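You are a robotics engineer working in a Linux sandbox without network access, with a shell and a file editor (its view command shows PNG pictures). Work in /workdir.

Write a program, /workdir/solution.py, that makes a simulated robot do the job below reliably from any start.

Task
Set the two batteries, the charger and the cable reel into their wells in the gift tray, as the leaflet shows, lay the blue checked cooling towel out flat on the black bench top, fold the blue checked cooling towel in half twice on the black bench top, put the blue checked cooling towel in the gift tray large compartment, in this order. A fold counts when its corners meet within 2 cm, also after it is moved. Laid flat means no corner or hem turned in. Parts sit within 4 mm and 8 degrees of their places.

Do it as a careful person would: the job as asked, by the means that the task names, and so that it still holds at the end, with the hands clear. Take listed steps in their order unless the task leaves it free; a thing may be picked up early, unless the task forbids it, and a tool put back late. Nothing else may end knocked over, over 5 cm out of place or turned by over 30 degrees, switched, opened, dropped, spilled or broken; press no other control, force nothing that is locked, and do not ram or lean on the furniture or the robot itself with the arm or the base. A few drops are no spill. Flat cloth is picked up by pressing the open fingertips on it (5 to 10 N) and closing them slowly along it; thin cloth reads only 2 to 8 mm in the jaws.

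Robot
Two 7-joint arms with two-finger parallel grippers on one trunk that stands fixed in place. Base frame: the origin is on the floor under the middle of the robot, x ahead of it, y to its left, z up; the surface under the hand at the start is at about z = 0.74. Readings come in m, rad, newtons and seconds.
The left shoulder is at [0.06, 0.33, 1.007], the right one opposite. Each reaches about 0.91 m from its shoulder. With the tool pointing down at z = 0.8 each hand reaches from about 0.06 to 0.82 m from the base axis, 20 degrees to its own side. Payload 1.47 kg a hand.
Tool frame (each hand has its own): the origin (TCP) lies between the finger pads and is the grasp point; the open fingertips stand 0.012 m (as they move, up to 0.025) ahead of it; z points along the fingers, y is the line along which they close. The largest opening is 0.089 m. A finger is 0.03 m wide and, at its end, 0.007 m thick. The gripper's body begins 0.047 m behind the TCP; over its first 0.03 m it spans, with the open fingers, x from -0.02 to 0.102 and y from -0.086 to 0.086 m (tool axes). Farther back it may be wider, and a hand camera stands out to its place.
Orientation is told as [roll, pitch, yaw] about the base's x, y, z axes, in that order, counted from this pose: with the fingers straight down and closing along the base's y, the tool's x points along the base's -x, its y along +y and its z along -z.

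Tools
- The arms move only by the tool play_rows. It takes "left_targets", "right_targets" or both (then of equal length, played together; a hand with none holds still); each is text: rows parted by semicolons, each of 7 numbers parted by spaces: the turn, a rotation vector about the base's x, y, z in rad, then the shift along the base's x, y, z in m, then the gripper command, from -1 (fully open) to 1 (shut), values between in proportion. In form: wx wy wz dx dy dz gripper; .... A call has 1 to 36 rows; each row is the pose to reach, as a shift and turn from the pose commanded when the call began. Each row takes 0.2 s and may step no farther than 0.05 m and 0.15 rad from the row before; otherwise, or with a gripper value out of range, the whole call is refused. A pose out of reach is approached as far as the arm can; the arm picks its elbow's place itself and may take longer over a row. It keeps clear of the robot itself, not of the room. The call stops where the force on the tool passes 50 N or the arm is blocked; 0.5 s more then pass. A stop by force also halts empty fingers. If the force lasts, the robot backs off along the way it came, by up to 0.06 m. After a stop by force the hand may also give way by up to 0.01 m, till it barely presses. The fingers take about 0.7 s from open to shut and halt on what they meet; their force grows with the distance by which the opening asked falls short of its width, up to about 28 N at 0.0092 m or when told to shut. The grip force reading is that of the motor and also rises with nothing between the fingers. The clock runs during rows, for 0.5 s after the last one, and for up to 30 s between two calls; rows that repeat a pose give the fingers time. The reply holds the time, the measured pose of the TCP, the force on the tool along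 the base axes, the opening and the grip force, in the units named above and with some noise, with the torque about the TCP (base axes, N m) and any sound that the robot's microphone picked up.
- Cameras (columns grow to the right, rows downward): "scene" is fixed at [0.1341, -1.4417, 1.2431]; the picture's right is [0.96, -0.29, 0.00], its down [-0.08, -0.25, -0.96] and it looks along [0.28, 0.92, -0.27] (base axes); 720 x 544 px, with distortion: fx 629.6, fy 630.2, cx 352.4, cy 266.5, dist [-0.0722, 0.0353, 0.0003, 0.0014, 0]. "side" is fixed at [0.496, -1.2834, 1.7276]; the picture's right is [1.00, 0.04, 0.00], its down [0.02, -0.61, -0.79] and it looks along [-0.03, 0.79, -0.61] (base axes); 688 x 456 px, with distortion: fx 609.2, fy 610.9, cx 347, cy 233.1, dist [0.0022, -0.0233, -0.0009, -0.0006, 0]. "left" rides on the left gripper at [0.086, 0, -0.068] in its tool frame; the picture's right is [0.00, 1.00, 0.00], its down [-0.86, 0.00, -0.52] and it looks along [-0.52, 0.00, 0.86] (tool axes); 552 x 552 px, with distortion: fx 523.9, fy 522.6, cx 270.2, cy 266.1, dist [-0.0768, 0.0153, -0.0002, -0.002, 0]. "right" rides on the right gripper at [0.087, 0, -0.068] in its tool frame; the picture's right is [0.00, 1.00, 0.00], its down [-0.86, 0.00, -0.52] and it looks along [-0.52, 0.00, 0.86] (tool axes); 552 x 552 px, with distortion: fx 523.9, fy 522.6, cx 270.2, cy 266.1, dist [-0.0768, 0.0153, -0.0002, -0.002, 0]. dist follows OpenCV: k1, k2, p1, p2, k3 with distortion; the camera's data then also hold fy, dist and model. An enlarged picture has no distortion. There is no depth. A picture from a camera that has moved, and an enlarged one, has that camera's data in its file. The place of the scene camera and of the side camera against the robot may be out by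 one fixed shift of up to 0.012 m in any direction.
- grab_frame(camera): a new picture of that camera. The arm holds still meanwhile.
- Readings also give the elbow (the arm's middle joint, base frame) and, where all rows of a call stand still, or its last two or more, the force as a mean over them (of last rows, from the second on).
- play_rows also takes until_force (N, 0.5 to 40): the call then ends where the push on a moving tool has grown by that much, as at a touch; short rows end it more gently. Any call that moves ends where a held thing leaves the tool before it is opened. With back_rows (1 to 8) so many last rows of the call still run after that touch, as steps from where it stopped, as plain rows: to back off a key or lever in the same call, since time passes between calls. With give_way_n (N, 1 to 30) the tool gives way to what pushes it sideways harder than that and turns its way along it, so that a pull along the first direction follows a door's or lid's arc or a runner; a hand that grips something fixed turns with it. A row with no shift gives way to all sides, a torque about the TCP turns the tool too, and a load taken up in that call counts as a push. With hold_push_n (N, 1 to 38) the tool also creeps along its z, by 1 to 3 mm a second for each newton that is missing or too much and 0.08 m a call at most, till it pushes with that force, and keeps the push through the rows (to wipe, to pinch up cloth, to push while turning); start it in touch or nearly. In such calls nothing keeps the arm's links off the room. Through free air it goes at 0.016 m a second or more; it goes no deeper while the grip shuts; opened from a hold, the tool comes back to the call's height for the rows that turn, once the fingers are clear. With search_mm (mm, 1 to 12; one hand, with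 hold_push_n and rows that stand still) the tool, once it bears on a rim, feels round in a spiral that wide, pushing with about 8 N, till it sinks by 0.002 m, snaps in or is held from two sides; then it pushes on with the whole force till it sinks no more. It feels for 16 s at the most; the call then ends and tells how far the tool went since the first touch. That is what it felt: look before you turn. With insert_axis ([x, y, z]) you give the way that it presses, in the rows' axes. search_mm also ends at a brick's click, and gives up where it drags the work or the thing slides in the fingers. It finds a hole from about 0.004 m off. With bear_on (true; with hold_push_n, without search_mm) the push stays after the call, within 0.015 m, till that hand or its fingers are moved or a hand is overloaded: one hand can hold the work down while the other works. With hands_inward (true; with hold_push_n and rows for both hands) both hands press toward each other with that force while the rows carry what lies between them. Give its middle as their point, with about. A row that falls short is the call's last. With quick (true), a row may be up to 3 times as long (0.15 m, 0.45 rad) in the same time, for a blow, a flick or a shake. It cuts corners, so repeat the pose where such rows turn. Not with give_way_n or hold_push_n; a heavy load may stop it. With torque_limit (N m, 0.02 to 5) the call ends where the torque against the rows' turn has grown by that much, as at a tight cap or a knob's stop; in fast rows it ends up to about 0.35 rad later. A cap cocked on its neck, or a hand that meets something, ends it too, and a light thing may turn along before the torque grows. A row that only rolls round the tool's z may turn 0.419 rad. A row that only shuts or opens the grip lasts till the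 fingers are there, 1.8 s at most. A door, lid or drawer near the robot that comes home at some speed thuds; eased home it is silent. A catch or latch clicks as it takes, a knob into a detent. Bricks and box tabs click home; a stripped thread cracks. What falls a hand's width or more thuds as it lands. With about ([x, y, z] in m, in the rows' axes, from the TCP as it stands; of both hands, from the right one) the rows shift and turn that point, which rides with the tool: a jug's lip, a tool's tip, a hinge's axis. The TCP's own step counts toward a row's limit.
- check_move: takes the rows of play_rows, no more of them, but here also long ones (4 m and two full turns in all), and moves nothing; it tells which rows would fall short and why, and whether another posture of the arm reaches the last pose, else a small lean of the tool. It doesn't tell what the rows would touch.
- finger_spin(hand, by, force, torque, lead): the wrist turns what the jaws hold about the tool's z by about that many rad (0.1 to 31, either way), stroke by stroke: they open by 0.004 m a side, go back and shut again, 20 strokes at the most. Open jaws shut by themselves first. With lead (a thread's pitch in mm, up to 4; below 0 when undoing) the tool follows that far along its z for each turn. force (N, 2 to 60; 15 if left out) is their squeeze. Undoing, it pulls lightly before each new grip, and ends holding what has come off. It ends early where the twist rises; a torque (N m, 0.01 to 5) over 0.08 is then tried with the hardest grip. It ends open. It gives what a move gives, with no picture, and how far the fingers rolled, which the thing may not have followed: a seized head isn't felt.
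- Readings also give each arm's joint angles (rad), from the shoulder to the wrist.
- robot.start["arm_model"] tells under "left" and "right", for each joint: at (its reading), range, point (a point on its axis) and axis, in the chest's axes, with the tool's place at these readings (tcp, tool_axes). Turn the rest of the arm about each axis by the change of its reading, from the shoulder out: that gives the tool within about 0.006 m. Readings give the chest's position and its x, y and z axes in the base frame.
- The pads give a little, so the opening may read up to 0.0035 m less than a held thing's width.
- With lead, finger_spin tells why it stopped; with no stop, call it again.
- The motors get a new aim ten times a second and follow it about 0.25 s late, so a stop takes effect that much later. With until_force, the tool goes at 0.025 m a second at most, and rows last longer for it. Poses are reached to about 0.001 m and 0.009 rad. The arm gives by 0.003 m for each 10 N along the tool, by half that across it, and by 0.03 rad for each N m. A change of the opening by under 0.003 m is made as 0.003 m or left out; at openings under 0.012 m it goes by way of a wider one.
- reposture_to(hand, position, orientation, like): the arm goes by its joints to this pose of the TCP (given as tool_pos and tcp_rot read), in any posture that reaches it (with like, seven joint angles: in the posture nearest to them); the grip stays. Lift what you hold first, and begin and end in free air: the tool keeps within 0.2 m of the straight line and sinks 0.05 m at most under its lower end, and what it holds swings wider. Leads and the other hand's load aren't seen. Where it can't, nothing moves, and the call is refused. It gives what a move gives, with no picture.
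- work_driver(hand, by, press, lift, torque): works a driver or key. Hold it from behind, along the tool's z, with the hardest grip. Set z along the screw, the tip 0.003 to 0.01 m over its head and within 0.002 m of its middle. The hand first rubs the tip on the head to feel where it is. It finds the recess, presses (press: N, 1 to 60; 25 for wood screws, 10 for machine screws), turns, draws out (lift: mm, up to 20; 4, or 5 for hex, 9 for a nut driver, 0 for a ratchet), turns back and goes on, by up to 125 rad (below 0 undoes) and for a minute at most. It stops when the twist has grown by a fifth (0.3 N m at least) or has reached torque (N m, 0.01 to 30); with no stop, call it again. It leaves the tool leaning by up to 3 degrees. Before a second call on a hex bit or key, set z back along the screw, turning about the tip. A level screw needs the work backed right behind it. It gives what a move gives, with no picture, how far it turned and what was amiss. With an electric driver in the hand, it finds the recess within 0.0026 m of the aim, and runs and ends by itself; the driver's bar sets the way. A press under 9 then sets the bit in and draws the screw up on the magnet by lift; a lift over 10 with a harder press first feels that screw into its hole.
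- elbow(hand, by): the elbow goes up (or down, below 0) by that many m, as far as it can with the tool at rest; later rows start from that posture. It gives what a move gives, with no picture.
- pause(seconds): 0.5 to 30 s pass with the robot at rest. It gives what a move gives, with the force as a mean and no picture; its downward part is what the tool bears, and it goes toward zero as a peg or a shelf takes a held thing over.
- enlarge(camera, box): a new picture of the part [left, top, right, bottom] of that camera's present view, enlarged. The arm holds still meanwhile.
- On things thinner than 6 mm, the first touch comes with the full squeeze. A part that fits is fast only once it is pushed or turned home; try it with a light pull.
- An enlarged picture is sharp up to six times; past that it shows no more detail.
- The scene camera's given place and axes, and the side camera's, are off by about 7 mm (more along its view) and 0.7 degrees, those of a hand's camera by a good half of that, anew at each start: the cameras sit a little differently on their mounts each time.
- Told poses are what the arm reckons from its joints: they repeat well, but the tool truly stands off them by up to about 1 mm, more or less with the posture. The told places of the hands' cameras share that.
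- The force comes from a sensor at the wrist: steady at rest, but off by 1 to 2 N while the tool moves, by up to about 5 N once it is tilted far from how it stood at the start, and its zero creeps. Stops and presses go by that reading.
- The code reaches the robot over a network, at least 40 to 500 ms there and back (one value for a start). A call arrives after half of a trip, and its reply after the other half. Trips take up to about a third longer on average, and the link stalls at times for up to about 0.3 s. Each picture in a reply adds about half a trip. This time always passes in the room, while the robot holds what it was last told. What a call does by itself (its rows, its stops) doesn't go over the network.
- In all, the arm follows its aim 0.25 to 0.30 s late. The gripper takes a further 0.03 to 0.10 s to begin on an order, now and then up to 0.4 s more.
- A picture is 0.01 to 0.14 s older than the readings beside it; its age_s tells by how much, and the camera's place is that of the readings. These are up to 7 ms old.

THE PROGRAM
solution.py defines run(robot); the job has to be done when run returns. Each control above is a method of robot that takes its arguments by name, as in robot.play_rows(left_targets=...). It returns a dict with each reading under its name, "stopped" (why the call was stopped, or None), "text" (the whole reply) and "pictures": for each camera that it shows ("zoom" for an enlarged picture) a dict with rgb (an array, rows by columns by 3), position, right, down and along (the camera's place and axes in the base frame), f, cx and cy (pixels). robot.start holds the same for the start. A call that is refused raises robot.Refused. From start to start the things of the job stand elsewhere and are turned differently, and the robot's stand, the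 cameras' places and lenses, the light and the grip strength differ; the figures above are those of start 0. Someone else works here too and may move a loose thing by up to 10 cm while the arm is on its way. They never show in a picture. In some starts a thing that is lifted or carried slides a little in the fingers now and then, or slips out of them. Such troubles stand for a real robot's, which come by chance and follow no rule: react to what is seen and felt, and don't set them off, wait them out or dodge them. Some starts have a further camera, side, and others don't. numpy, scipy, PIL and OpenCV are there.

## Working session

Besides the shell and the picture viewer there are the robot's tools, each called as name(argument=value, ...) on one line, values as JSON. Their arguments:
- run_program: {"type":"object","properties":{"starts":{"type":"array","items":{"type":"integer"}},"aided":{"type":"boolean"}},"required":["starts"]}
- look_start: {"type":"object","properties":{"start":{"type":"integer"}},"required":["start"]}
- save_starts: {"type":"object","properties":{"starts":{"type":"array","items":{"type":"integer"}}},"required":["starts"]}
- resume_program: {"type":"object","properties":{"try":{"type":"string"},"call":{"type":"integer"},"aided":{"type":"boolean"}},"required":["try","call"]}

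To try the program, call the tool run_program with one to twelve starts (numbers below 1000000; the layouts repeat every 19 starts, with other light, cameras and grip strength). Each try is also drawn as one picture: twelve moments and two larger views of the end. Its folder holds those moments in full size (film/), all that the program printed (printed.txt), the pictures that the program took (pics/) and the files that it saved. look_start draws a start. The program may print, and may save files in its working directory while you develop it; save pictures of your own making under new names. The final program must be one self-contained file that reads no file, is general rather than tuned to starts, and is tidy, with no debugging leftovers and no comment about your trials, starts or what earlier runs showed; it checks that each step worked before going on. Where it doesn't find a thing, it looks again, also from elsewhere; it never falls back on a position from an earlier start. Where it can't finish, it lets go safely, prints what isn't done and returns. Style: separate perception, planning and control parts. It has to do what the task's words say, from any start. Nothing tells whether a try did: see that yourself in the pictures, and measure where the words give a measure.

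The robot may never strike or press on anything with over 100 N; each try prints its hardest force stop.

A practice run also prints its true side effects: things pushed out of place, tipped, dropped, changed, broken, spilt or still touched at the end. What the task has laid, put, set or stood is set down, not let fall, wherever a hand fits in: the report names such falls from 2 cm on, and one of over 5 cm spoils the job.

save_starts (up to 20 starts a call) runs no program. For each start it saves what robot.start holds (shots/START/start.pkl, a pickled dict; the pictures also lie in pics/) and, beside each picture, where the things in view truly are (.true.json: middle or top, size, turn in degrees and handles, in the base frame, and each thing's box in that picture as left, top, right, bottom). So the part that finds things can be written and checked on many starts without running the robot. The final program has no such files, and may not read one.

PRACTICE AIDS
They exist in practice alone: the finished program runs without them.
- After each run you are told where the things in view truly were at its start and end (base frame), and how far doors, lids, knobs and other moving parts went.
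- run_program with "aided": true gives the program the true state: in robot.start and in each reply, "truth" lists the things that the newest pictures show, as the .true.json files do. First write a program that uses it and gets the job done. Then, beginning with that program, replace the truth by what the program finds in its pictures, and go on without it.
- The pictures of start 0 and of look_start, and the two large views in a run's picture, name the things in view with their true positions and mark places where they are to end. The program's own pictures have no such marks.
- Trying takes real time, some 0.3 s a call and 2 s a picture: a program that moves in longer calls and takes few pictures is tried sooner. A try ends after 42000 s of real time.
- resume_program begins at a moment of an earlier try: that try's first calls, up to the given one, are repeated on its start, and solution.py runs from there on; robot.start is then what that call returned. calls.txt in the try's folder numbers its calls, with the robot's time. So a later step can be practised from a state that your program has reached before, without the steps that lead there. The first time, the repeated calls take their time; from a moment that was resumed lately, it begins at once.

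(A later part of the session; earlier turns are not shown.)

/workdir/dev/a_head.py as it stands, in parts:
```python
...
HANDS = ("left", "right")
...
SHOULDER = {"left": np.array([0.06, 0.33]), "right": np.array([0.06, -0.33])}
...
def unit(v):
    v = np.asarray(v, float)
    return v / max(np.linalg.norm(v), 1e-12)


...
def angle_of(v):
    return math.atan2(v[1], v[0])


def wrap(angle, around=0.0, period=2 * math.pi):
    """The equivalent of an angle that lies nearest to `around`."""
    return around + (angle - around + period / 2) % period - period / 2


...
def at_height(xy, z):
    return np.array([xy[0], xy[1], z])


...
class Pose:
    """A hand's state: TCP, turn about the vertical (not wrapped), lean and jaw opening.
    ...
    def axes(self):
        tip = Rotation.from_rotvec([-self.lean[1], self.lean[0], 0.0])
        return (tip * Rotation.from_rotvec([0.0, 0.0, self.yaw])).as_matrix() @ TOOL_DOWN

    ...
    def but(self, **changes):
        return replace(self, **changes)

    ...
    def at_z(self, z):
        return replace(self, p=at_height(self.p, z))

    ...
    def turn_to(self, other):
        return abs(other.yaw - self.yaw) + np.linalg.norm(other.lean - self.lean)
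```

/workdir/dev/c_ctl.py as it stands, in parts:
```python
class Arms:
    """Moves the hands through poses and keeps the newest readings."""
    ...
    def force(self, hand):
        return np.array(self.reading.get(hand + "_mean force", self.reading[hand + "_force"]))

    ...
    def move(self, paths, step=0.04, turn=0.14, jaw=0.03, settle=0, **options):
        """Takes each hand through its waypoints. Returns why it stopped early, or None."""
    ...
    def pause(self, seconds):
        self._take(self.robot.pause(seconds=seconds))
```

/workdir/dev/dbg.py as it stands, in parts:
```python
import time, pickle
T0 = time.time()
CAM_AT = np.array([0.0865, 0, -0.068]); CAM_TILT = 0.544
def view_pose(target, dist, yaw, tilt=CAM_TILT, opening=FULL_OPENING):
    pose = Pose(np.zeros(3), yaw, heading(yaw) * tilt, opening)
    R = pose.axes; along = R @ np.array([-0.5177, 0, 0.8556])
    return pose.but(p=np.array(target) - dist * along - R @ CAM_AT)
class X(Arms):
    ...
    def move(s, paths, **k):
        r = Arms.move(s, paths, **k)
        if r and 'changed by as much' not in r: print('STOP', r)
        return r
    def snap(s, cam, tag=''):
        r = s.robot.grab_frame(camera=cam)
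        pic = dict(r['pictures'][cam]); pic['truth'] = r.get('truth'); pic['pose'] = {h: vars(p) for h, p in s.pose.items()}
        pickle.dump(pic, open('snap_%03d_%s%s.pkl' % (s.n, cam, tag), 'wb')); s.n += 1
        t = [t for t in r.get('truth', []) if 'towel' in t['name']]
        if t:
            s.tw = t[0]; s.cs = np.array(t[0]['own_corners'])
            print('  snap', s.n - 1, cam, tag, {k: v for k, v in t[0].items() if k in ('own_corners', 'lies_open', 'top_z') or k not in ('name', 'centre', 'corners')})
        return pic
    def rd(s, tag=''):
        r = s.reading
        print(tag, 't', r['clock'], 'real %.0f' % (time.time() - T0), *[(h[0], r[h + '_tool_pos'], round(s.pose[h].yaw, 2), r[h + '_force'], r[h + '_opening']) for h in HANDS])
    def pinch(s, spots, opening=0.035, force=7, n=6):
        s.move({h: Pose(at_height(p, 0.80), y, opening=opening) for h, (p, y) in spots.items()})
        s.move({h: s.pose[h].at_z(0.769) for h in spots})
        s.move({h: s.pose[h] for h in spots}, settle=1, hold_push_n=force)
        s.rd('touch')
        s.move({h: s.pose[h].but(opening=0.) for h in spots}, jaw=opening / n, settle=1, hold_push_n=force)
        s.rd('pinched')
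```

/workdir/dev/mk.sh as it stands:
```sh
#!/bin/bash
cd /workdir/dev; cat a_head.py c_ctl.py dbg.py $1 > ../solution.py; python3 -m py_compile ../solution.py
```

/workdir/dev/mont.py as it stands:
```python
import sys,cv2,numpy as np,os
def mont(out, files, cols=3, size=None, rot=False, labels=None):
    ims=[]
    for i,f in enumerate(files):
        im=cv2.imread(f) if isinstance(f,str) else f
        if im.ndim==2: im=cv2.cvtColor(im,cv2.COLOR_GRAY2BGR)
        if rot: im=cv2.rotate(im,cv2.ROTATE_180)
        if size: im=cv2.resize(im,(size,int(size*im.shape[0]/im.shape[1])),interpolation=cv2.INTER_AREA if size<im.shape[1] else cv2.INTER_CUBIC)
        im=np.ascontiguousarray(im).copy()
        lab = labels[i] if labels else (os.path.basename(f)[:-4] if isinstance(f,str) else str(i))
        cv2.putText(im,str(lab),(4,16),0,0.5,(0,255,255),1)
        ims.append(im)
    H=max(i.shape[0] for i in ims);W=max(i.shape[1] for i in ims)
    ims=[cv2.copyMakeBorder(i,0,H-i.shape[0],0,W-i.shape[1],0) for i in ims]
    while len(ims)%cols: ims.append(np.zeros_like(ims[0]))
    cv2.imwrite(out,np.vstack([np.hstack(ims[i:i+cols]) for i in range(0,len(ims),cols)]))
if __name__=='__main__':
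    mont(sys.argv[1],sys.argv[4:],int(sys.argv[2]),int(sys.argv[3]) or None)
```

```bash
cd /workdir
cat > dev/ld.py <<'EOF'
import pickle, glob, numpy as np, cv2, sys
sys.path.insert(0,'/workdir/dev')
from mont import mont
def load(f): return pickle.load(open(f,'rb'))
def proj(pic, P):
    d = np.asarray(P,float) - pic['position']
    z = d @ pic['along']; x = d @ pic['right'] / z; y = d @ pic['down'] / z
    k1, k2, p1, p2, k3 = pic.get('dist', np.zeros(5))
    r2 = x * x + y * y; k = 1 + k1 * r2 + k2 * r2 ** 2 + k3 * r2 ** 3
    xd = x * k + 2 * p1 * x * y + p2 * (r2 + 2 * x * x); yd = y * k + p1 * (r2 + 2 * y * y) + 2 * p2 * x * y
    return np.stack([pic['cx'] + pic['f'] * xd, pic['cy'] + pic.get('fy', pic['f']) * yd],-1)
def tw(pic):
    t=[t for t in pic.get('truth') or [] if 'towel' in t['name']]
    return t[0] if t else None
def ortho(pic, c, half=0.25, res=0.001, z=0.741):
    n=int(2*half/res); g=(np.arange(n)-n/2+0.5)*res
    X,Y=np.meshgrid(c[0]-g,c[1]-g,indexing='ij')
    uv=proj(pic,np.stack([X,Y,np.full_like(X,z)],-1)).astype(np.float32)
    return cv2.remap(pic['rgb'][...,::-1],uv[...,0],uv[...,1],cv2.INTER_CUBIC)
def marked(pic):
    im=np.ascontiguousarray(pic['rgb'][...,::-1]).copy(); t=tw(pic)
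    if t:
        for i,q in enumerate(proj(pic,t['own_corners'])):
            q=tuple(int(np.clip(v,-1e4,1e4)) for v in q); cv2.circle(im,q,4,(0,0,255),1); cv2.putText(im,str(i),(q[0]+4,q[1]-4),0,0.5,(0,0,255),1)
    return im
if __name__=='__main__':
    fs=[f for a in sys.argv[3:] for f in sorted(glob.glob(a))]
    mont('/workdir/v/a.jpg',[marked(load(f)) for f in fs],int(sys.argv[1]),int(sys.argv[2]),labels=[f.split('/')[-2][4:]+' '+f.split('/')[-1][5:-4] for f in fs])
EOF
python3 - <<'EOF'
import sys; sys.path.insert(0,'dev')
from ld import *
ims=[];fs=sorted(glob.glob('runs/005*/snap*'))
for f in fs:
    p=load(f); p['rgb']=marked(p)[...,::-1]; ims.append(ortho(p,tw(p)['centre'],0.17,0.0009))
mont('v/a.jpg',ims,4,labels=[f.split('/')[1] for f in fs])
EOF
sed -i 's/^T0 = time.time()/T0 = time.time()\ndef print(*a):\n    with open("log.txt", "a") as f: f.write(" ".join(str(x) for x in a) + "\\n")/' dev/dbg.py
```

```text
(no output)
```

View /workdir/v/a.jpg

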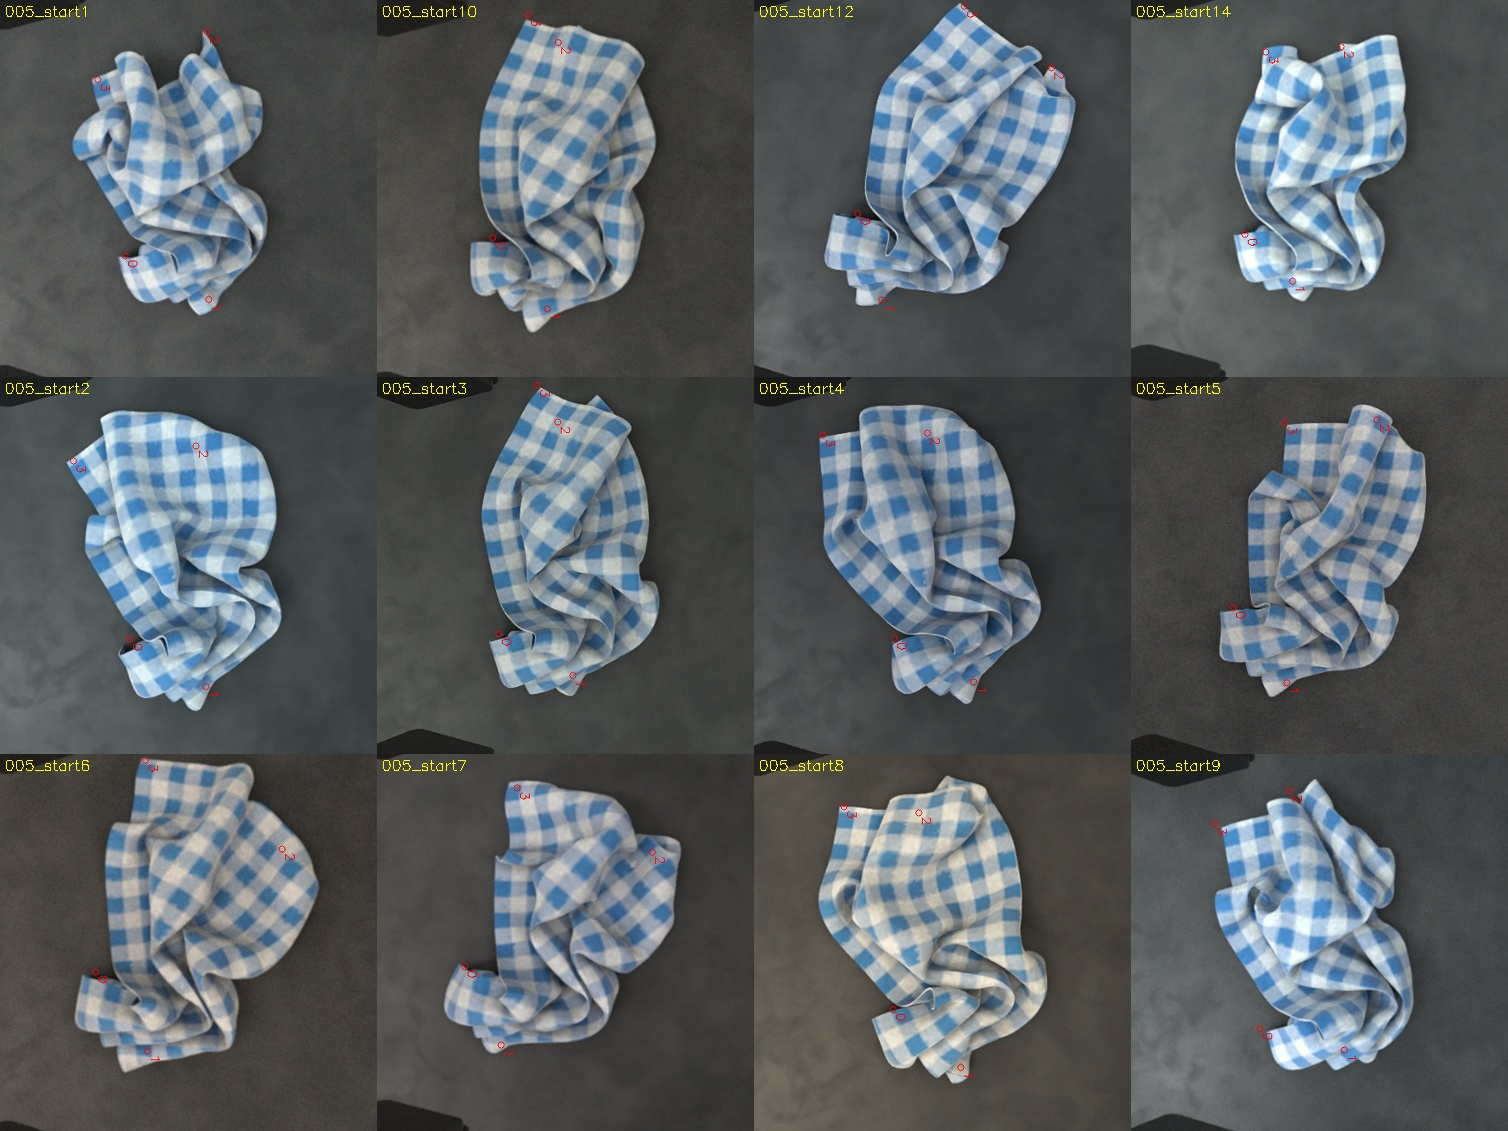

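```bash
cd /workdir; cat > dev/e1.py <<'EOF'
def run(robot):
    a = X(robot)
    t = {t['name']: t for t in robot.start['truth']}
    tw = t['blue checked cooling towel']; cs = np.array(tw['own_corners'])
    bx, by, _ = t['black bench top']['top']
    c = np.array(tw['centre'])
    inward = unit(unit(c[:2] - cs[3][:2]))
    yaw = wrap(angle_of(inward) + math.pi / 2, 1.9, math.pi)
    a.move({'left': Pose(at_height(cs[3], 0.85), yaw), 'right': Pose([0.35, -0.35, 1.1], -1.57)})
    a.snap('left')
    a.pinch({'left': (cs[3][:2] + inward * 0.008, yaw)})
    a.snap('left')
    x = bx - 0.12
    a.move({'left': [a.pose['left'].at_z(0.95), Pose([x, c[1] - 0.1, 1.24], math.pi, opening=0), Pose([x, by - 0.08, 1.24], math.pi, opening=0)]}, step=0.035)
    a.pause(1.0); a.rd(); a.snap('side'); a.snap('left')
    P = lambda y, z: Pose([x, by + y, z], math.pi, opening=0)
    a.move({'left': [P(-0.06, 1.17), P(0.1, 0.98), P(0.3, 0.83), P(0.42, 0.79)]}, step=0.03); a.rd()
    a.move({'right': view_pose([x, by + 0.08, 0.74], 0.45, -math.pi * 1.5, 0.3)}); a.rd()
    a.snap('right'); a.snap('side'); a.snap('left')
EOF
dev/mk.sh e1.py
```

```text
(no output)
```

run_program(starts=[16,18], aided=true)

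```text
start 16: the program ran to its end; ended at 37 s after 17 calls; force stops 0; side effects: gt towel is still touched; picture: runs/006_start16/film.png
truly, at the start (base frame, m): gift battery middle [0.253, -0.196, 0.749], turned 26.0 degrees; gift battery middle [0.277, -0.292, 0.749], turned 13.0 degrees; charger middle [0.273, -0.466, 0.751], turned 10.0 degrees; cable reel middle [0.269, -0.061, 0.749], turned -40.0 degrees; blue checked cooling towel middle [0.467, 0.299, 0.757], its own corners [[0.399, 0.353, 0.741], [0.359, 0.282, 0.741], [0.585, 0.31, 0.752], [0.568, 0.376, 0.741]], 27% lying open; black bench top top [0.57, -0.02, 0.74], turned 90.0 degrees; gift tray large compartment top [0.46, -0.291, 0.744], turned -90.0 degrees; gift tray middle [0.46, -0.34, 0.755], turned -90.0 degrees; leaflet middle [0.747, -0.325, 0.873], turned -80.0 degrees
truly, at the end (base frame, m): gift battery middle [0.253, -0.196, 0.749], turned 26.0 degrees; gift battery middle [0.277, -0.292, 0.749], turned 13.0 degrees; charger middle [0.273, -0.466, 0.751], turned 10.0 degrees; cable reel middle [0.269, -0.061, 0.749], turned -40.0 degrees; blue checked cooling towel middle [0.459, 0.204, 0.751], its own corners [[0.442, 0.127, 0.742], [0.464, -0.003, 0.741], [0.447, 0.298, 0.746], [0.498, 0.305, 0.741]], 39% lying open; black bench top top [0.57, -0.02, 0.74], turned 90.0 degrees; gift tray large compartment top [0.46, -0.291, 0.744], turned -90.0 degrees

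start 18: the program ran to its end; ended at 36 s after 18 calls; force stops 0; side effects: gt towel is still touched; picture: runs/006_start18/film.png
truly, at the start (base frame, m): gift battery middle [0.581, -0.198, 0.749], turned -75.0 degrees; gift battery middle [0.354, -0.401, 0.749], turned 2.0 degrees; charger middle [0.384, -0.48, 0.751], turned 60.0 degrees; cable reel middle [0.451, -0.26, 0.749], turned 124.0 degrees; blue checked cooling towel middle [0.544, 0.193, 0.755], its own corners [[0.497, 0.253, 0.741], [0.434, 0.2, 0.741], [0.674, 0.188, 0.741], [0.699, 0.255, 0.741]], 31% lying open; black bench top top [0.67, -0.17, 0.74], turned 90.0 degrees; gift tray large compartment top [0.56, -0.441, 0.744], turned -90.0 degrees; gift tray middle [0.56, -0.49, 0.755], turned -90.0 degrees
truly, at the end (base frame, m): gift battery middle [0.581, -0.198, 0.749], turned -75.0 degrees; gift battery middle [0.354, -0.401, 0.749], turned 2.0 degrees; charger middle [0.384, -0.48, 0.751], turned 60.0 degrees; cable reel middle [0.451, -0.26, 0.749], turned 124.0 degrees; blue checked cooling towel middle [0.559, 0.102, 0.938], its own corners [[0.599, 0.119, 0.824], [0.498, 0.064, 0.741], [0.544, 0.142, 0.92], [0.562, 0.104, 1.174]], 15% lying open; black bench top top [0.67, -0.17, 0.74], turned 90.0 degrees; gift tray large compartment top [0.56, -0.441, 0.744], turned -90.0 degrees
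```

```bash
cd /workdir; cat runs/006*/log.txt; python3 dev/ld.py 5 360 'runs/006*/snap*'
```

```text
  snap 0 left  {'top_z': 0.8, 'own_corners': [[0.399, 0.353, 0.741], [0.359, 0.282, 0.741], [0.585, 0.31, 0.752], [0.568, 0.376, 0.741]], 'lies_open': 0.27}
touch t 7.4 real 13 ('l', [0.5614, 0.3714, 0.7679], 2.22, [-1.0, 0.6, 7.0], 0.0353) ('r', [0.3493, -0.3504, 1.1], -1.57, [0.2, 0.1, -0.2], 0.0887)
pinched t 15.1 real 43 ('l', [0.5631, 0.3702, 0.7698], 2.22, [0.6, -0.3, 6.7], 0.0065) ('r', [0.3494, -0.3504, 1.1], -1.57, [0.0, 0.0, -0.1], 0.0887)
  snap 1 left  {'top_z': 0.797, 'own_corners': [[0.399, 0.353, 0.741], [0.359, 0.282, 0.741], [0.588, 0.312, 0.749], [0.57, 0.377, 0.741]], 'lies_open': 0.28}
 t 22.6 real 70 ('l', [0.4478, -0.0153, 1.2345], 3.14, [-0.1, 0.2, -0.2], 0.0016) ('r', [0.3496, -0.3502, 1.1], -1.57, [0.3, -0.2, -0.4], 0.0887)
  snap 2 side  {'top_z': 1.214, 'own_corners': [[0.451, 0.037, 0.798], [0.503, -0.066, 0.794], [0.437, 0.001, 1.083], [0.469, 0.039, 1.098]], 'lies_open': 0.1}
  snap 3 left  {'top_z': 1.214, 'own_corners': [[0.441, 0.029, 0.797], [0.497, -0.075, 0.795], [0.436, 0.0, 1.083], [0.465, 0.04, 1.098]], 'lies_open': 0.1}
 t 29.3 real 94 ('l', [0.4499, 0.4005, 0.7902], 3.14, [0.1, -0.3, 0.0], 0.0016) ('r', [0.3497, -0.3502, 1.1], -1.57, [0.6, 0.0, 0.0], 0.0887)
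 t 35.8 real 116 ('l', [0.4498, 0.4, 0.7903], 3.14, [0.2, -0.2, 0.5], 0.0016) ('r', [0.4498, 0.0134, 1.0864], -4.72, [0.4, -0.8, -0.7], 0.0887)
  snap 4 right  {'top_z': 0.775, 'own_corners': [[0.442, 0.127, 0.742], [0.464, -0.003, 0.741], [0.447, 0.298, 0.746], [0.498, 0.305, 0.741]], 'lies_open': 0.39}
  snap 5 side  {'top_z': 0.775, 'own_corners': [[0.442, 0.127, 0.742], [0.464, -0.003, 0.741], [0.447, 0.298, 0.746], [0.498, 0.305, 0.741]], 'lies_open': 0.39}
  snap 6 left  {'top_z': 0.775, 'own_corners': [[0.442, 0.127, 0.742], [0.464, -0.003, 0.741], [0.447, 0.298, 0.746], [0.498, 0.305, 0.741]], 'lies_open': 0.39}
  snap 0 left  {'top_z': 0.797, 'own_corners': [[0.497, 0.253, 0.741], [0.434, 0.2, 0.741], [0.674, 0.188, 0.741], [0.699, 0.255, 0.741]], 'lies_open': 0.31}
touch t 13.8 real 13 ('l', [0.6931, 0.2515, 0.7661], 1.95, [-0.6, -0.3, 2.9], 0.0356) ('r', [0.3501, -0.35, 1.0996], -1.57, [-0.2, 0.1, -0.2], 0.0889)
pinched t 17.0 real 24 ('l', [0.6933, 0.2509, 0.7663], 1.95, [-2.1, -0.8, 6.4], 0.0022) ('r', [0.35, -0.35, 1.0996], -1.57, [0.0, 0.1, 0.0], 0.0889)
  snap 1 left  {'top_z': 0.796, 'own_corners': [[0.497, 0.253, 0.741], [0.434, 0.2, 0.741], [0.674, 0.188, 0.741], [0.693, 0.252, 0.741]], 'lies_open': 0.32}
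 t 24.4 real 54 ('l', [0.565, 0.1117, 1.202], 3.01, [-0.4, -0.2, 0.1], 0.0022) ('r', [0.3502, -0.35, 1.0995], -1.57, [-0.4, 0.1, 0.0], 0.0889)
  snap 2 side  {'top_z': 1.187, 'own_corners': [[0.61, 0.13, 0.827], [0.498, 0.064, 0.741], [0.553, 0.157, 0.921], [0.563, 0.113, 1.176]], 'lies_open': 0.15}
  snap 3 left  {'top_z': 1.187, 'own_corners': [[0.595, 0.135, 0.824], [0.498, 0.064, 0.741], [0.539, 0.148, 0.923], [0.563, 0.113, 1.176]], 'lies_open': 0.15}
 t 27.0 real 64 ('l', [0.5635, 0.1026, 1.2004], 3.01, [-0.2, -0.2, -0.3], 0.0022) ('r', [0.3501, -0.3501, 1.0995], -1.57, [-0.3, 0.1, 0.1], 0.0889)
 t 34.0 real 87 ('l', [0.5635, 0.1025, 1.2002], 3.01, [-0.4, -0.1, -0.3], 0.0022) ('r', [0.5498, -0.1369, 1.0852], -4.71, [1.1, -1.4, -0.3], 0.0889)
  snap 4 right  {'top_z': 1.185, 'own_corners': [[0.599, 0.119, 0.824], [0.498, 0.064, 0.741], [0.544, 0.142, 0.92], [0.562, 0.104, 1.174]], 'lies_open': 0.15}
  snap 5 side  {'top_z': 1.185, 'own_corners': [[0.599, 0.119, 0.824], [0.498, 0.064, 0.741], [0.544, 0.142, 0.92], [0.562, 0.104, 1.174]], 'lies_open': 0.15}
  snap 6 left  {'top_z': 1.185, 'own_corners': [[0.599, 0.119, 0.824], [0.498, 0.064, 0.741], [0.544, 0.142, 0.92], [0.562, 0.104, 1.174]], 'lies_open': 0.15}
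```

View /workdir/v/a.jpg

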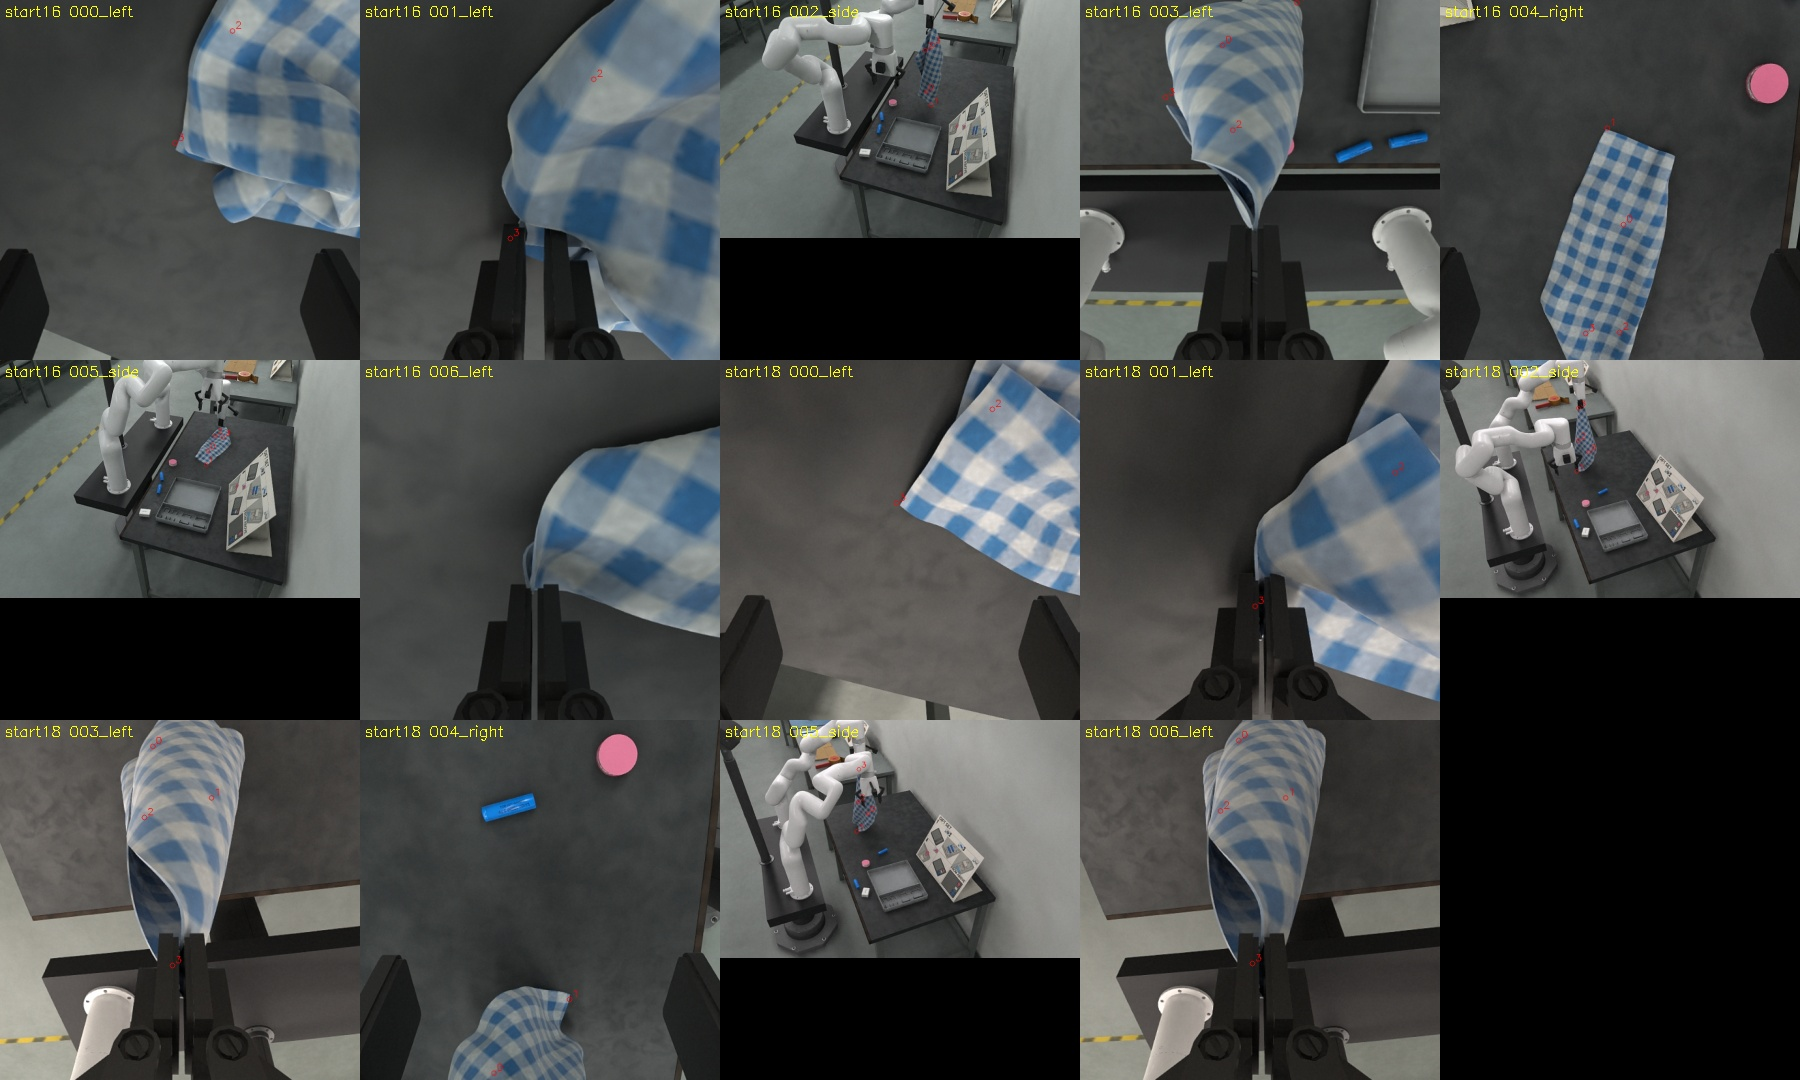

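```bash
cd /workdir; cat >> dev/a_head.py <<'EOF'

def arm_stretch(hand, pose):
    """How far the wrist joint has to be from the shoulder for this pose."""
    along = pose.axes[:, 2]
    d = pose.p - 0.247 * along - at_height(SHOULDER[hand], 1.007)
    return math.hypot(d @ along, np.linalg.norm(np.cross(d, along)) - 0.076)


def within_reach(hand, pose, limit=0.625):
    """The pose, leant toward the shoulder as far as is needed to reach it."""
    home = unit(SHOULDER[hand] - pose.p[:2])
    for extra in np.arange(0.0, 1.1, 0.02):
        leant = pose.but(lean=pose.lean + extra * home)
        if arm_stretch(hand, leant) <= limit:
            break
    return leant

EOF
python3 - <<'EOF'
import re
s=open('dev/dbg.py').read()
s=s.replace("""        r = Arms.move(s, paths, **k)
""","""        paths = {h: [within_reach(h, q) for q in ([p] if isinstance(p, Pose) else p)] for h, p in paths.items()} if 'hold_push_n' not in k else paths
        r = Arms.move(s, paths, **k)
        for h, p in paths.items():
            g = p if isinstance(p, Pose) else p[-1]
            if not r and (np.linalg.norm(g.p - s.pose[h].p) > 0.006 or g.turn_to(s.pose[h]) > 0.04): print('SHORT', h, g, s.pose[h], s.reading['text'][-300:])
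""")
s=s.replace("print('  snap', s.n - 1, cam, tag, {k: v for k, v in t[0].items() if k in ('own_corners', 'lies_open', 'top_z') or k not in ('name', 'centre', 'corners')})","print('  snap', s.n - 1, cam, tag, *[str(v).replace(' ','') if k in ('own_corners', 'lies_open', 'top_z') else (k, v) for k, v in t[0].items() if k not in ('name', 'centre', 'corners')])")
s=s.replace("""*[(h[0], r[h + '_tool_pos'], round(s.pose[h].yaw, 2), r[h + '_force'], r[h + '_opening']) for h in HANDS])""","""*[str((h[0], r[h + '_tool_pos'], round(s.pose[h].yaw, 2), r[h + '_force'], r[h + '_opening'])).replace(' ','') for h in HANDS])""")
open('dev/dbg.py','w').write(s)
EOF
cat > dev/e1.py <<'EOF'
def run(robot):
    a = X(robot)
    t = {t['name']: t for t in robot.start['truth']}
    tw = t['blue checked cooling towel']; cs = np.array(tw['own_corners'])
    bx, by, _ = t['black bench top']['top']
    c = np.array(tw['centre'])
    inward = unit(unit(c[:2] - cs[3][:2]))
    yaw = wrap(angle_of(inward) + math.pi / 2, 1.9, math.pi)
    a.move({'left': Pose(at_height(cs[3], 0.85), yaw), 'right': Pose([0.35, -0.35, 1.1], -1.57)})
    a.pinch({'left': (cs[3][:2] + inward * 0.008, yaw)})
    x = bx - 0.2
    a.move({'left': [a.pose['left'].at_z(0.95), Pose([x, c[1] - 0.1, 1.2], math.pi, opening=0), Pose([x, by - 0.08, 1.2], math.pi, opening=0)]}, step=0.035)
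    P = lambda y, z: Pose([x, by + y, z], math.pi, opening=0)
    a.move({'left': [P(-0.06, 1.17), P(0.1, 0.98), P(0.3, 0.83), P(0.38, 0.79)]}, step=0.03); a.rd()
    a.move({'right': view_pose([x, by + 0.08, 0.74], 0.45, -math.pi * 1.5, 0.3)}); a.rd()
    a.snap('right')
    k = int(np.argmax(np.linalg.norm(a.cs - a.pose['left'].p, axis=1)))
    inward = unit(a.pose['left'].p[:2] - a.cs[k][:2])
    a.pinch({'right': (a.cs[k][:2] + inward * 0.008, wrap(angle_of(inward) + math.pi / 2, -math.pi, math.pi))})
    a.snap('right')
    d = np.linalg.norm(a.pose['left'].p[:2] - a.pose['right'].p[:2]); yc = by + 0.14
    def both(x, z, d, lean=0): return {'left': Pose([x, yc + d / 2, z], math.pi, (lean, 0), 0), 'right': Pose([x, yc - d / 2, z], -math.pi, (lean, 0), 0)}
    a.move(both(bx - 0.3, 1.06, d - 0.02), step=0.03); a.rd('up')
    for k in range(4):
        r = a.move(both(bx - 0.3, 1.06, d - 0.01 + 0.01 * k), settle=2); a.rd('stretch %.3f' % (d - 0.01 + 0.01 * k))
        if abs(a.force('left')[1] - a.force('right')[1]) > 5: break
    d = d - 0.02 + 0.01 * k
    a.snap('side')
    ps = [both(bx - 0.29, 0.99, d), both(bx - 0.17, 0.86, d), both(bx - 0.02, 0.785, d)]
    a.move({h: [p[h] for p in ps] for h in HANDS}, step=0.03); a.rd('laid')
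    a.move({'left': a.pose['left'].but(opening=0.04)})
    a.move({'left': [a.pose['left'].at_z(0.9), view_pose([bx - 0.15, yc, 0.74], 0.5, math.pi * 1.5, 0.3)]})
    a.snap('left'); a.snap('side')
EOF
dev/mk.sh e1.py
```

```text
(no output)
```

run_program(starts=[16,18], aided=true)

```text
start 16: the program ran to its end; ended at 62 s after 26 calls; force stops 0; side effects: none; picture: runs/007_start16/film.png
truly, at the start (base frame, m): gift battery middle [0.253, -0.196, 0.749], turned 26.0 degrees; gift battery middle [0.277, -0.292, 0.749], turned 13.0 degrees; charger middle [0.273, -0.466, 0.751], turned 10.0 degrees; cable reel middle [0.269, -0.061, 0.749], turned -40.0 degrees; blue checked cooling towel middle [0.467, 0.299, 0.757], its own corners [[0.399, 0.353, 0.741], [0.359, 0.282, 0.741], [0.585, 0.31, 0.752], [0.568, 0.376, 0.741]], 27% lying open; black bench top top [0.57, -0.02, 0.74], turned 90.0 degrees; gift tray large compartment top [0.46, -0.291, 0.744], turned -90.0 degrees; gift tray middle [0.46, -0.34, 0.755], turned -90.0 degrees; leaflet middle [0.747, -0.325, 0.873], turned -80.0 degrees
truly, at the end (base frame, m): gift battery middle [0.253, -0.196, 0.749], turned 26.0 degrees; gift battery middle [0.277, -0.292, 0.749], turned 13.0 degrees; charger middle [0.273, -0.466, 0.751], turned 10.0 degrees; cable reel middle [0.269, -0.061, 0.749], turned -40.0 degrees; blue checked cooling towel middle [0.396, 0.258, 0.749], its own corners [[0.319, 0.129, 0.741], [0.413, 0.127, 0.741], [0.505, 0.34, 0.753], [0.465, 0.262, 0.755]], 36% lying open; black bench top top [0.57, -0.02, 0.74], turned 90.0 degrees; gift tray large compartment top [0.46, -0.291, 0.744], turned -90.0 degrees; gift tray middle [0.46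, -0.34, 0.755], turned -90.0 degrees; leaflet middle [0.747, -0.325, 0.873], turned -80.0 degrees

start 18: the program ran to its end; ended at 74 s after 27 calls; force stops 0; side effects: gt towel is still touched; picture: runs/007_start18/film.png
truly, at the start (base frame, m): gift battery middle [0.581, -0.198, 0.749], turned -75.0 degrees; gift battery middle [0.354, -0.401, 0.749], turned 2.0 degrees; charger middle [0.384, -0.48, 0.751], turned 60.0 degrees; cable reel middle [0.451, -0.26, 0.749], turned 124.0 degrees; blue checked cooling towel middle [0.544, 0.193, 0.755], its own corners [[0.497, 0.253, 0.741], [0.434, 0.2, 0.741], [0.674, 0.188, 0.741], [0.699, 0.255, 0.741]], 31% lying open; black bench top top [0.67, -0.17, 0.74], turned 90.0 degrees; gift tray large compartment top [0.56, -0.441, 0.744], turned -90.0 degrees; gift tray middle [0.56, -0.49, 0.755], turned -90.0 degrees
truly, at the end (base frame, m): gift battery middle [0.582, -0.202, 0.75], turned -75.0 degrees; gift battery middle [0.354, -0.401, 0.749], turned 2.0 degrees; charger middle [0.384, -0.48, 0.751], turned 60.0 degrees; cable reel middle [0.451, -0.26, 0.749], turned 124.0 degrees; blue checked cooling towel middle [0.599, -0.052, 0.75], its own corners [[0.462, -0.146, 0.741], [0.658, -0.235, 0.76], [0.454, -0.001, 0.744], [0.652, 0.175, 0.746]], 48% lying open; black bench top top [0.67, -0.17, 0.74], turned 90.0 degrees; gift tray large compartment top [0.56, -0.441, 0.744], turned -90.0 degrees; gift tray middle [0.56, -0.49, 0.755], turned -90.0 degrees; leaflet middle [0.878, -0.497, 0.873], turned -86.0 degrees
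```

```bash
cd /workdir; cat runs/007*/log.txt; python3 dev/ld.py 5 360 'runs/007*/snap*'
```

```text
touch t 7.1 real 12 ('l',[0.5612,0.371,0.768],2.22,[-1.0,1.0,6.0],0.0353) ('r',[0.3497,-0.3498,1.0997],-1.57,[0.4,-0.1,-0.2],0.0887)
pinched t 15.1 real 41 ('l',[0.563,0.3695,0.7685],2.22,[-0.3,-0.2,6.8],0.0068) ('r',[0.3497,-0.3499,1.0997],-1.57,[0.2,0.0,-0.3],0.0887)
 t 26.5 real 76 ('l',[0.3698,0.3616,0.7908],3.14,[0.2,-0.2,0.1],0.0004) ('r',[0.3498,-0.3497,1.0997],-1.57,[0.1,0.3,0.0],0.0887)
 t 33.0 real 93 ('l',[0.37,0.3608,0.7906],3.14,[0.2,-0.2,0.0],0.0004) ('r',[0.3702,0.0137,1.0861],-4.71,[0.4,-0.6,0.2],0.0887)
  snap 0 right  0.774 [[0.338,-0.004,0.741],[0.414,-0.05,0.741],[0.339,0.246,0.741],[0.328,0.267,0.742]] 0.4
touch t 39.1 real 109 ('l',[0.3699,0.3608,0.7906],3.14,[0.2,-0.3,0.1],0.0004) ('r',[0.413,-0.0412,0.7663],-3.03,[-1.7,0.1,6.4],0.0347)
pinched t 42.4 real 118 ('l',[0.37,0.3608,0.7906],3.14,[0.3,-0.2,0.1],0.0004) ('r',[0.4139,-0.0402,0.7666],-3.03,[-0.8,1.2,6.3],0.0)
  snap 1 right  0.775 [[0.338,-0.003,0.741],[0.413,-0.05,0.741],[0.339,0.246,0.741],[0.328,0.267,0.742]] 0.41
up t 45.6 real 128 ('l',[0.2701,0.3121,1.0603],3.14,[0.1,-0.1,-0.3],0.0004) ('r',[0.2687,-0.0742,1.0565],-3.15,[0.4,-0.5,0.1],0.0)
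stretch 0.393 t 47.0 real 132 ('l',[0.27,0.3164,1.0599],3.14,[0.2,0.0,-0.3],0.0004) ('r',[0.2698,-0.0764,1.0598],-3.15,[0.2,-0.1,-0.2],0.0)
stretch 0.403 t 48.3 real 135 ('l',[0.2703,0.3217,1.06],3.14,[0.1,0.1,-0.2],0.0004) ('r',[0.2701,-0.0813,1.0595],-3.14,[-0.2,0.0,-0.3],0.0)
stretch 0.413 t 49.6 real 138 ('l',[0.2698,0.3268,1.0599],3.14,[0.3,-0.1,-0.3],0.0004) ('r',[0.2702,-0.0868,1.0606],-3.15,[0.5,-0.2,0.1],0.0)
stretch 0.423 t 51.0 real 142 ('l',[0.2703,0.3312,1.0595],3.15,[0.2,0.0,0.1],0.0004) ('r',[0.2703,-0.0918,1.0596],-3.14,[0.0,0.1,-0.1],0.0)
  snap 2 side  1.036 [[0.319,0.128,0.741],[0.413,0.128,0.741],[0.225,0.367,0.902],[0.249,0.292,0.926]] 0.27
laid t 55.8 real 159 ('l',[0.5496,0.3269,0.7848],3.14,[-0.2,0.1,0.1],0.0004) ('r',[0.5493,-0.0866,0.7859],-3.15,[0.0,0.0,-0.3],0.0)
  snap 3 left  0.777 [[0.319,0.129,0.741],[0.413,0.127,0.741],[0.505,0.34,0.753],[0.465,0.262,0.755]] 0.36
  snap 4 side  0.777 [[0.319,0.129,0.741],[0.413,0.127,0.741],[0.505,0.34,0.753],[0.465,0.262,0.755]] 0.36
touch t 12.6 real 12 ('l',[0.6916,0.2518,0.7662],1.96,[-1.7,0.3,4.7],0.0356) ('r',[0.3503,-0.3505,1.0998],-1.57,[-0.2,0.0,-0.1],0.0889)
pinched t 16.3 real 26 ('l',[0.6928,0.2511,0.7662],1.96,[-0.5,-0.9,6.6],0.0022) ('r',[0.3503,-0.3505,1.0998],-1.57,[0.0,0.0,0.0],0.0889)
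SHORT left Pose(p=array([ 0.47, -0.25,  1.2 ]), yaw=3.141592653589793, lean=array([-0.33479677,  0.47361495]), opening=0) Pose(p=array([ 0.468 , -0.249 ,  1.1944]), yaw=3.1416216082713877, lean=array([-0.32990593,  0.47678518]), opening=0.0) t_grip_force: 0.1
right_joint angles: [-0.028, -0.623, -0.026, 2.213, -0.021, 1.555, -1.616]
right_elbow: [-0.068, -0.3282, 1.276]
left joints allow a turn about the tool's z of: [4.189, -2.094]
chest position: [0.0, -0.0, 1.007]
chest axes: [[1.0, -0.0001, 0.0], [0.0001, 1.0, 0.0], [0.0, 0.0, 1.0]]
 t 28.4 real 76 ('l',[0.4708,0.2103,0.7901],3.14,[-0.3,-0.7,0.2],0.0022) ('r',[0.3505,-0.3505,1.0997],-1.57,[0.0,0.2,-0.1],0.0889)
 t 35.5 real 100 ('l',[0.47,0.2099,0.7901],3.14,[-0.2,-0.4,0.1],0.0022) ('r',[0.4704,-0.136,1.0863],-4.71,[0.8,-1.5,-0.6],0.0889)
  snap 0 right  0.787 [[0.334,-0.129,0.741],[0.46,-0.201,0.741],[0.496,-0.038,0.741],[0.468,0.211,0.764]] 0.46
touch t 43.1 real 127 ('l',[0.4699,0.2098,0.7902],3.14,[-0.4,-0.1,0.1],0.0022) ('r',[0.4606,-0.1909,0.7668],-3.16,[-2.2,1.2,7.8],0.0356)
pinched t 51.5 real 165 ('l',[0.4699,0.2099,0.7902],3.14,[-0.3,-0.1,0.1],0.0022) ('r',[0.4616,-0.1898,0.7678],-3.16,[-0.5,2.2,8.3],0.0072)
  snap 1 right  0.788 [[0.334,-0.129,0.741],[0.47,-0.192,0.742],[0.496,-0.038,0.741],[0.468,0.211,0.764]] 0.46
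up t 55.3 real 182 ('l',[0.3706,0.1594,1.0604],3.14,[0.3,-0.2,-0.2],0.0022) ('r',[0.3683,-0.2225,1.0558],-3.15,[0.0,0.2,-0.8],0.0029)
stretch 0.390 t 56.8 real 188 ('l',[0.3704,0.1657,1.0592],3.14,[-0.1,-0.3,0.2],0.0022) ('r',[0.37,-0.2253,1.061],-3.14,[0.0,0.2,0.0],0.0029)
stretch 0.400 t 58.4 real 195 ('l',[0.3704,0.1694,1.0602],3.14,[-0.3,-0.4,-0.3],0.0022) ('r',[0.3704,-0.2292,1.0599],-3.15,[0.1,0.3,-0.1],0.0029)
stretch 0.410 t 60.0 real 201 ('l',[0.3695,0.1749,1.0603],3.14,[-0.3,-0.3,-0.2],0.0022) ('r',[0.3703,-0.2352,1.0597],-3.15,[-0.2,0.5,-0.1],0.0029)
stretch 0.420 t 61.6 real 207 ('l',[0.3694,0.1798,1.06],3.14,[-0.2,-0.6,-0.1],0.0022) ('r',[0.3697,-0.2401,1.0595],-3.14,[-0.1,0.7,-0.3],0.0029)
  snap 2 side  1.053 [[0.366,-0.125,0.837],[0.378,-0.24,1.033],[0.376,-0.007,0.828],[0.368,0.18,1.034]] 0.22
laid t 66.2 real 228 ('l',[0.6512,0.1749,0.7845],3.14,[-0.1,-0.2,0.3],0.0022) ('r',[0.6503,-0.2348,0.7861],-3.14,[0.0,0.7,0.0],0.0029)
  snap 3 left  0.782 [[0.462,-0.146,0.741],[0.658,-0.235,0.759],[0.454,-0.001,0.744],[0.652,0.175,0.746]] 0.48
  snap 4 side  0.782 [[0.462,-0.146,0.741],[0.658,-0.235,0.76],[0.454,-0.001,0.744],[0.652,0.175,0.746]] 0.48
```

View /workdir/v/a.jpg

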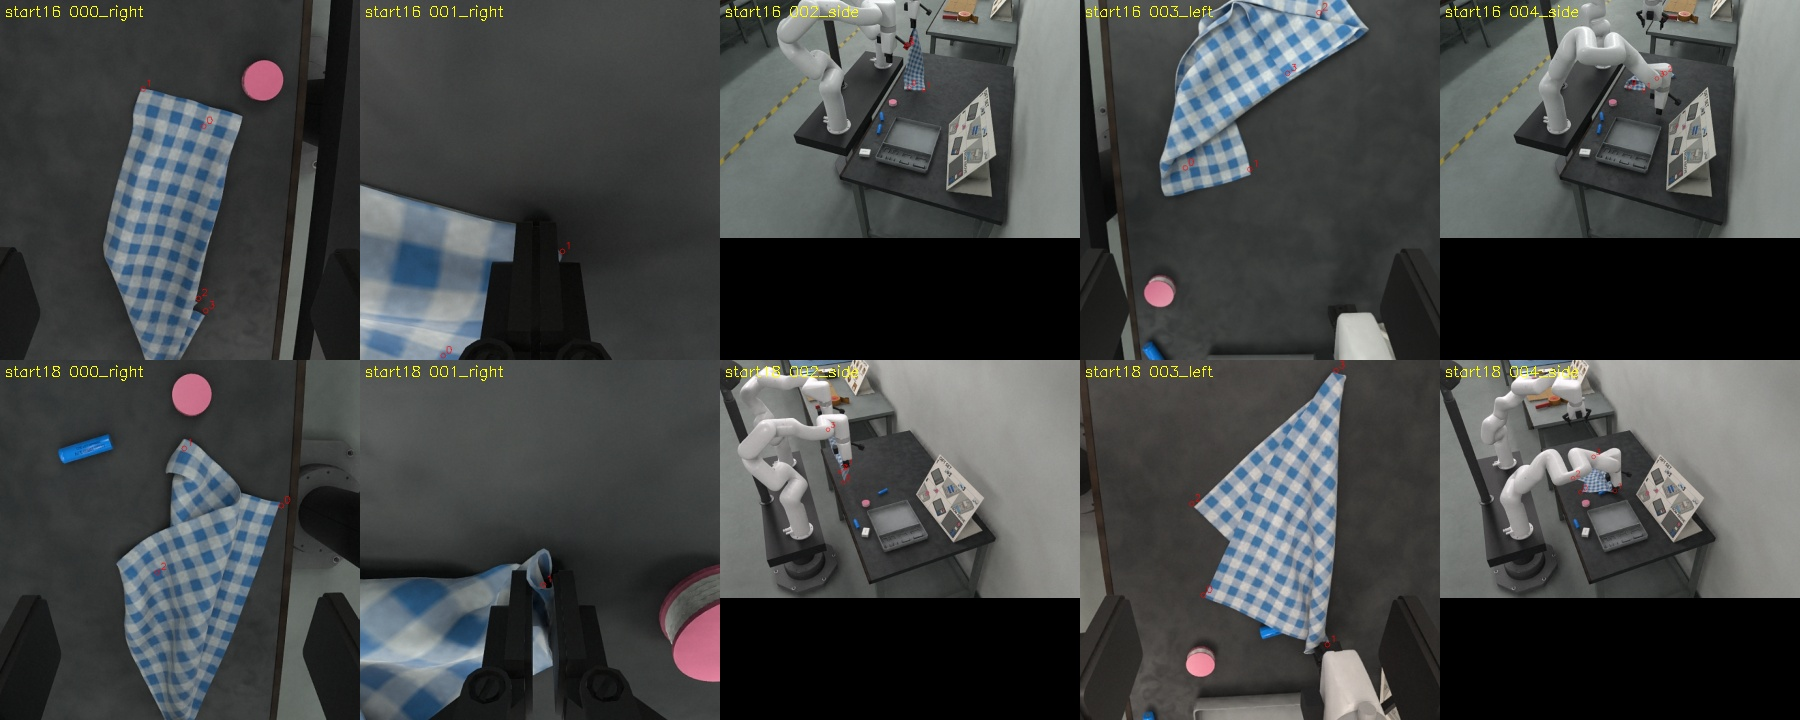

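```bash
cd /workdir; cat > dev/e1.py <<'EOF'
def run(robot):
    a = X(robot)
    bx, by = 0.67, -0.17
    cs = np.array([[0.462,-0.146,0.741],[0.658,-0.235,0.76],[0.454,-0.001,0.744],[0.652,0.175,0.746]])
    a.move({'right': a.pose['right'].but(opening=0.04)})
    a.move({'right': a.pose['right'].at_z(0.9)})
    i3 = unit([-0.45, -0.9]); i0 = unit([0.95, 0.2])
    sp = {'left': (cs[3][:2] + i3 * 0.03, wrap(angle_of(i3) + math.pi / 2, math.pi, math.pi)), 'right': (cs[0][:2] + i0 * 0.025, wrap(angle_of(i0) + math.pi / 2, -4.0, math.pi))}
    a.move({h: Pose(at_height(p, 0.86), y) for h, (p, y) in sp.items()})
    a.snap('left'); a.snap('right')
    a.pinch(sp, opening=0.025)
    a.snap('left'); a.snap('right')
    yc = by + 0.26; d = 0.31
    def both(x, z, d, lean=0): return {'left': Pose([x, yc + d / 2, z], 4.0, (lean, 0), 0), 'right': Pose([x, yc - d / 2, z], -4.0, (lean, 0), 0)}
    a.move({h: a.pose[h].at_z(0.9) for h in HANDS})
    a.move(both(bx - 0.3, 1.08, d), step=0.03); a.rd('up')
    for k in range(8):
        d += 0.01
        r = a.move(both(bx - 0.3, 1.08, d), settle=2); a.rd('stretch %.3f' % d)
        if abs(a.force('left')[1] - a.force('right')[1]) > 3: break
    d -= 0.01
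    a.snap('side')
    ps = [both(bx - 0.3, 1.0, d), both(bx - 0.17, 0.85, d), both(bx - 0.03, 0.772, d)]
    a.move({h: [p[h] for p in ps] for h in HANDS}, step=0.03); a.rd('laid')
    a.snap('left'); a.snap('right')
    a.move({h: a.pose[h].but(opening=0.04) for h in HANDS}, jaw=0.015)
    a.move({h: a.pose[h].at_z(0.9) for h in HANDS})
    a.move({'left': view_pose([bx - 0.16, yc, 0.74], 0.5, math.pi * 1.5, 0.4), 'right': Pose([0.4, -0.35, 1.0], -4.7)})
    a.snap('left'); a.snap('side')
EOF
dev/mk.sh e1.py
```

```text
(no output)
```

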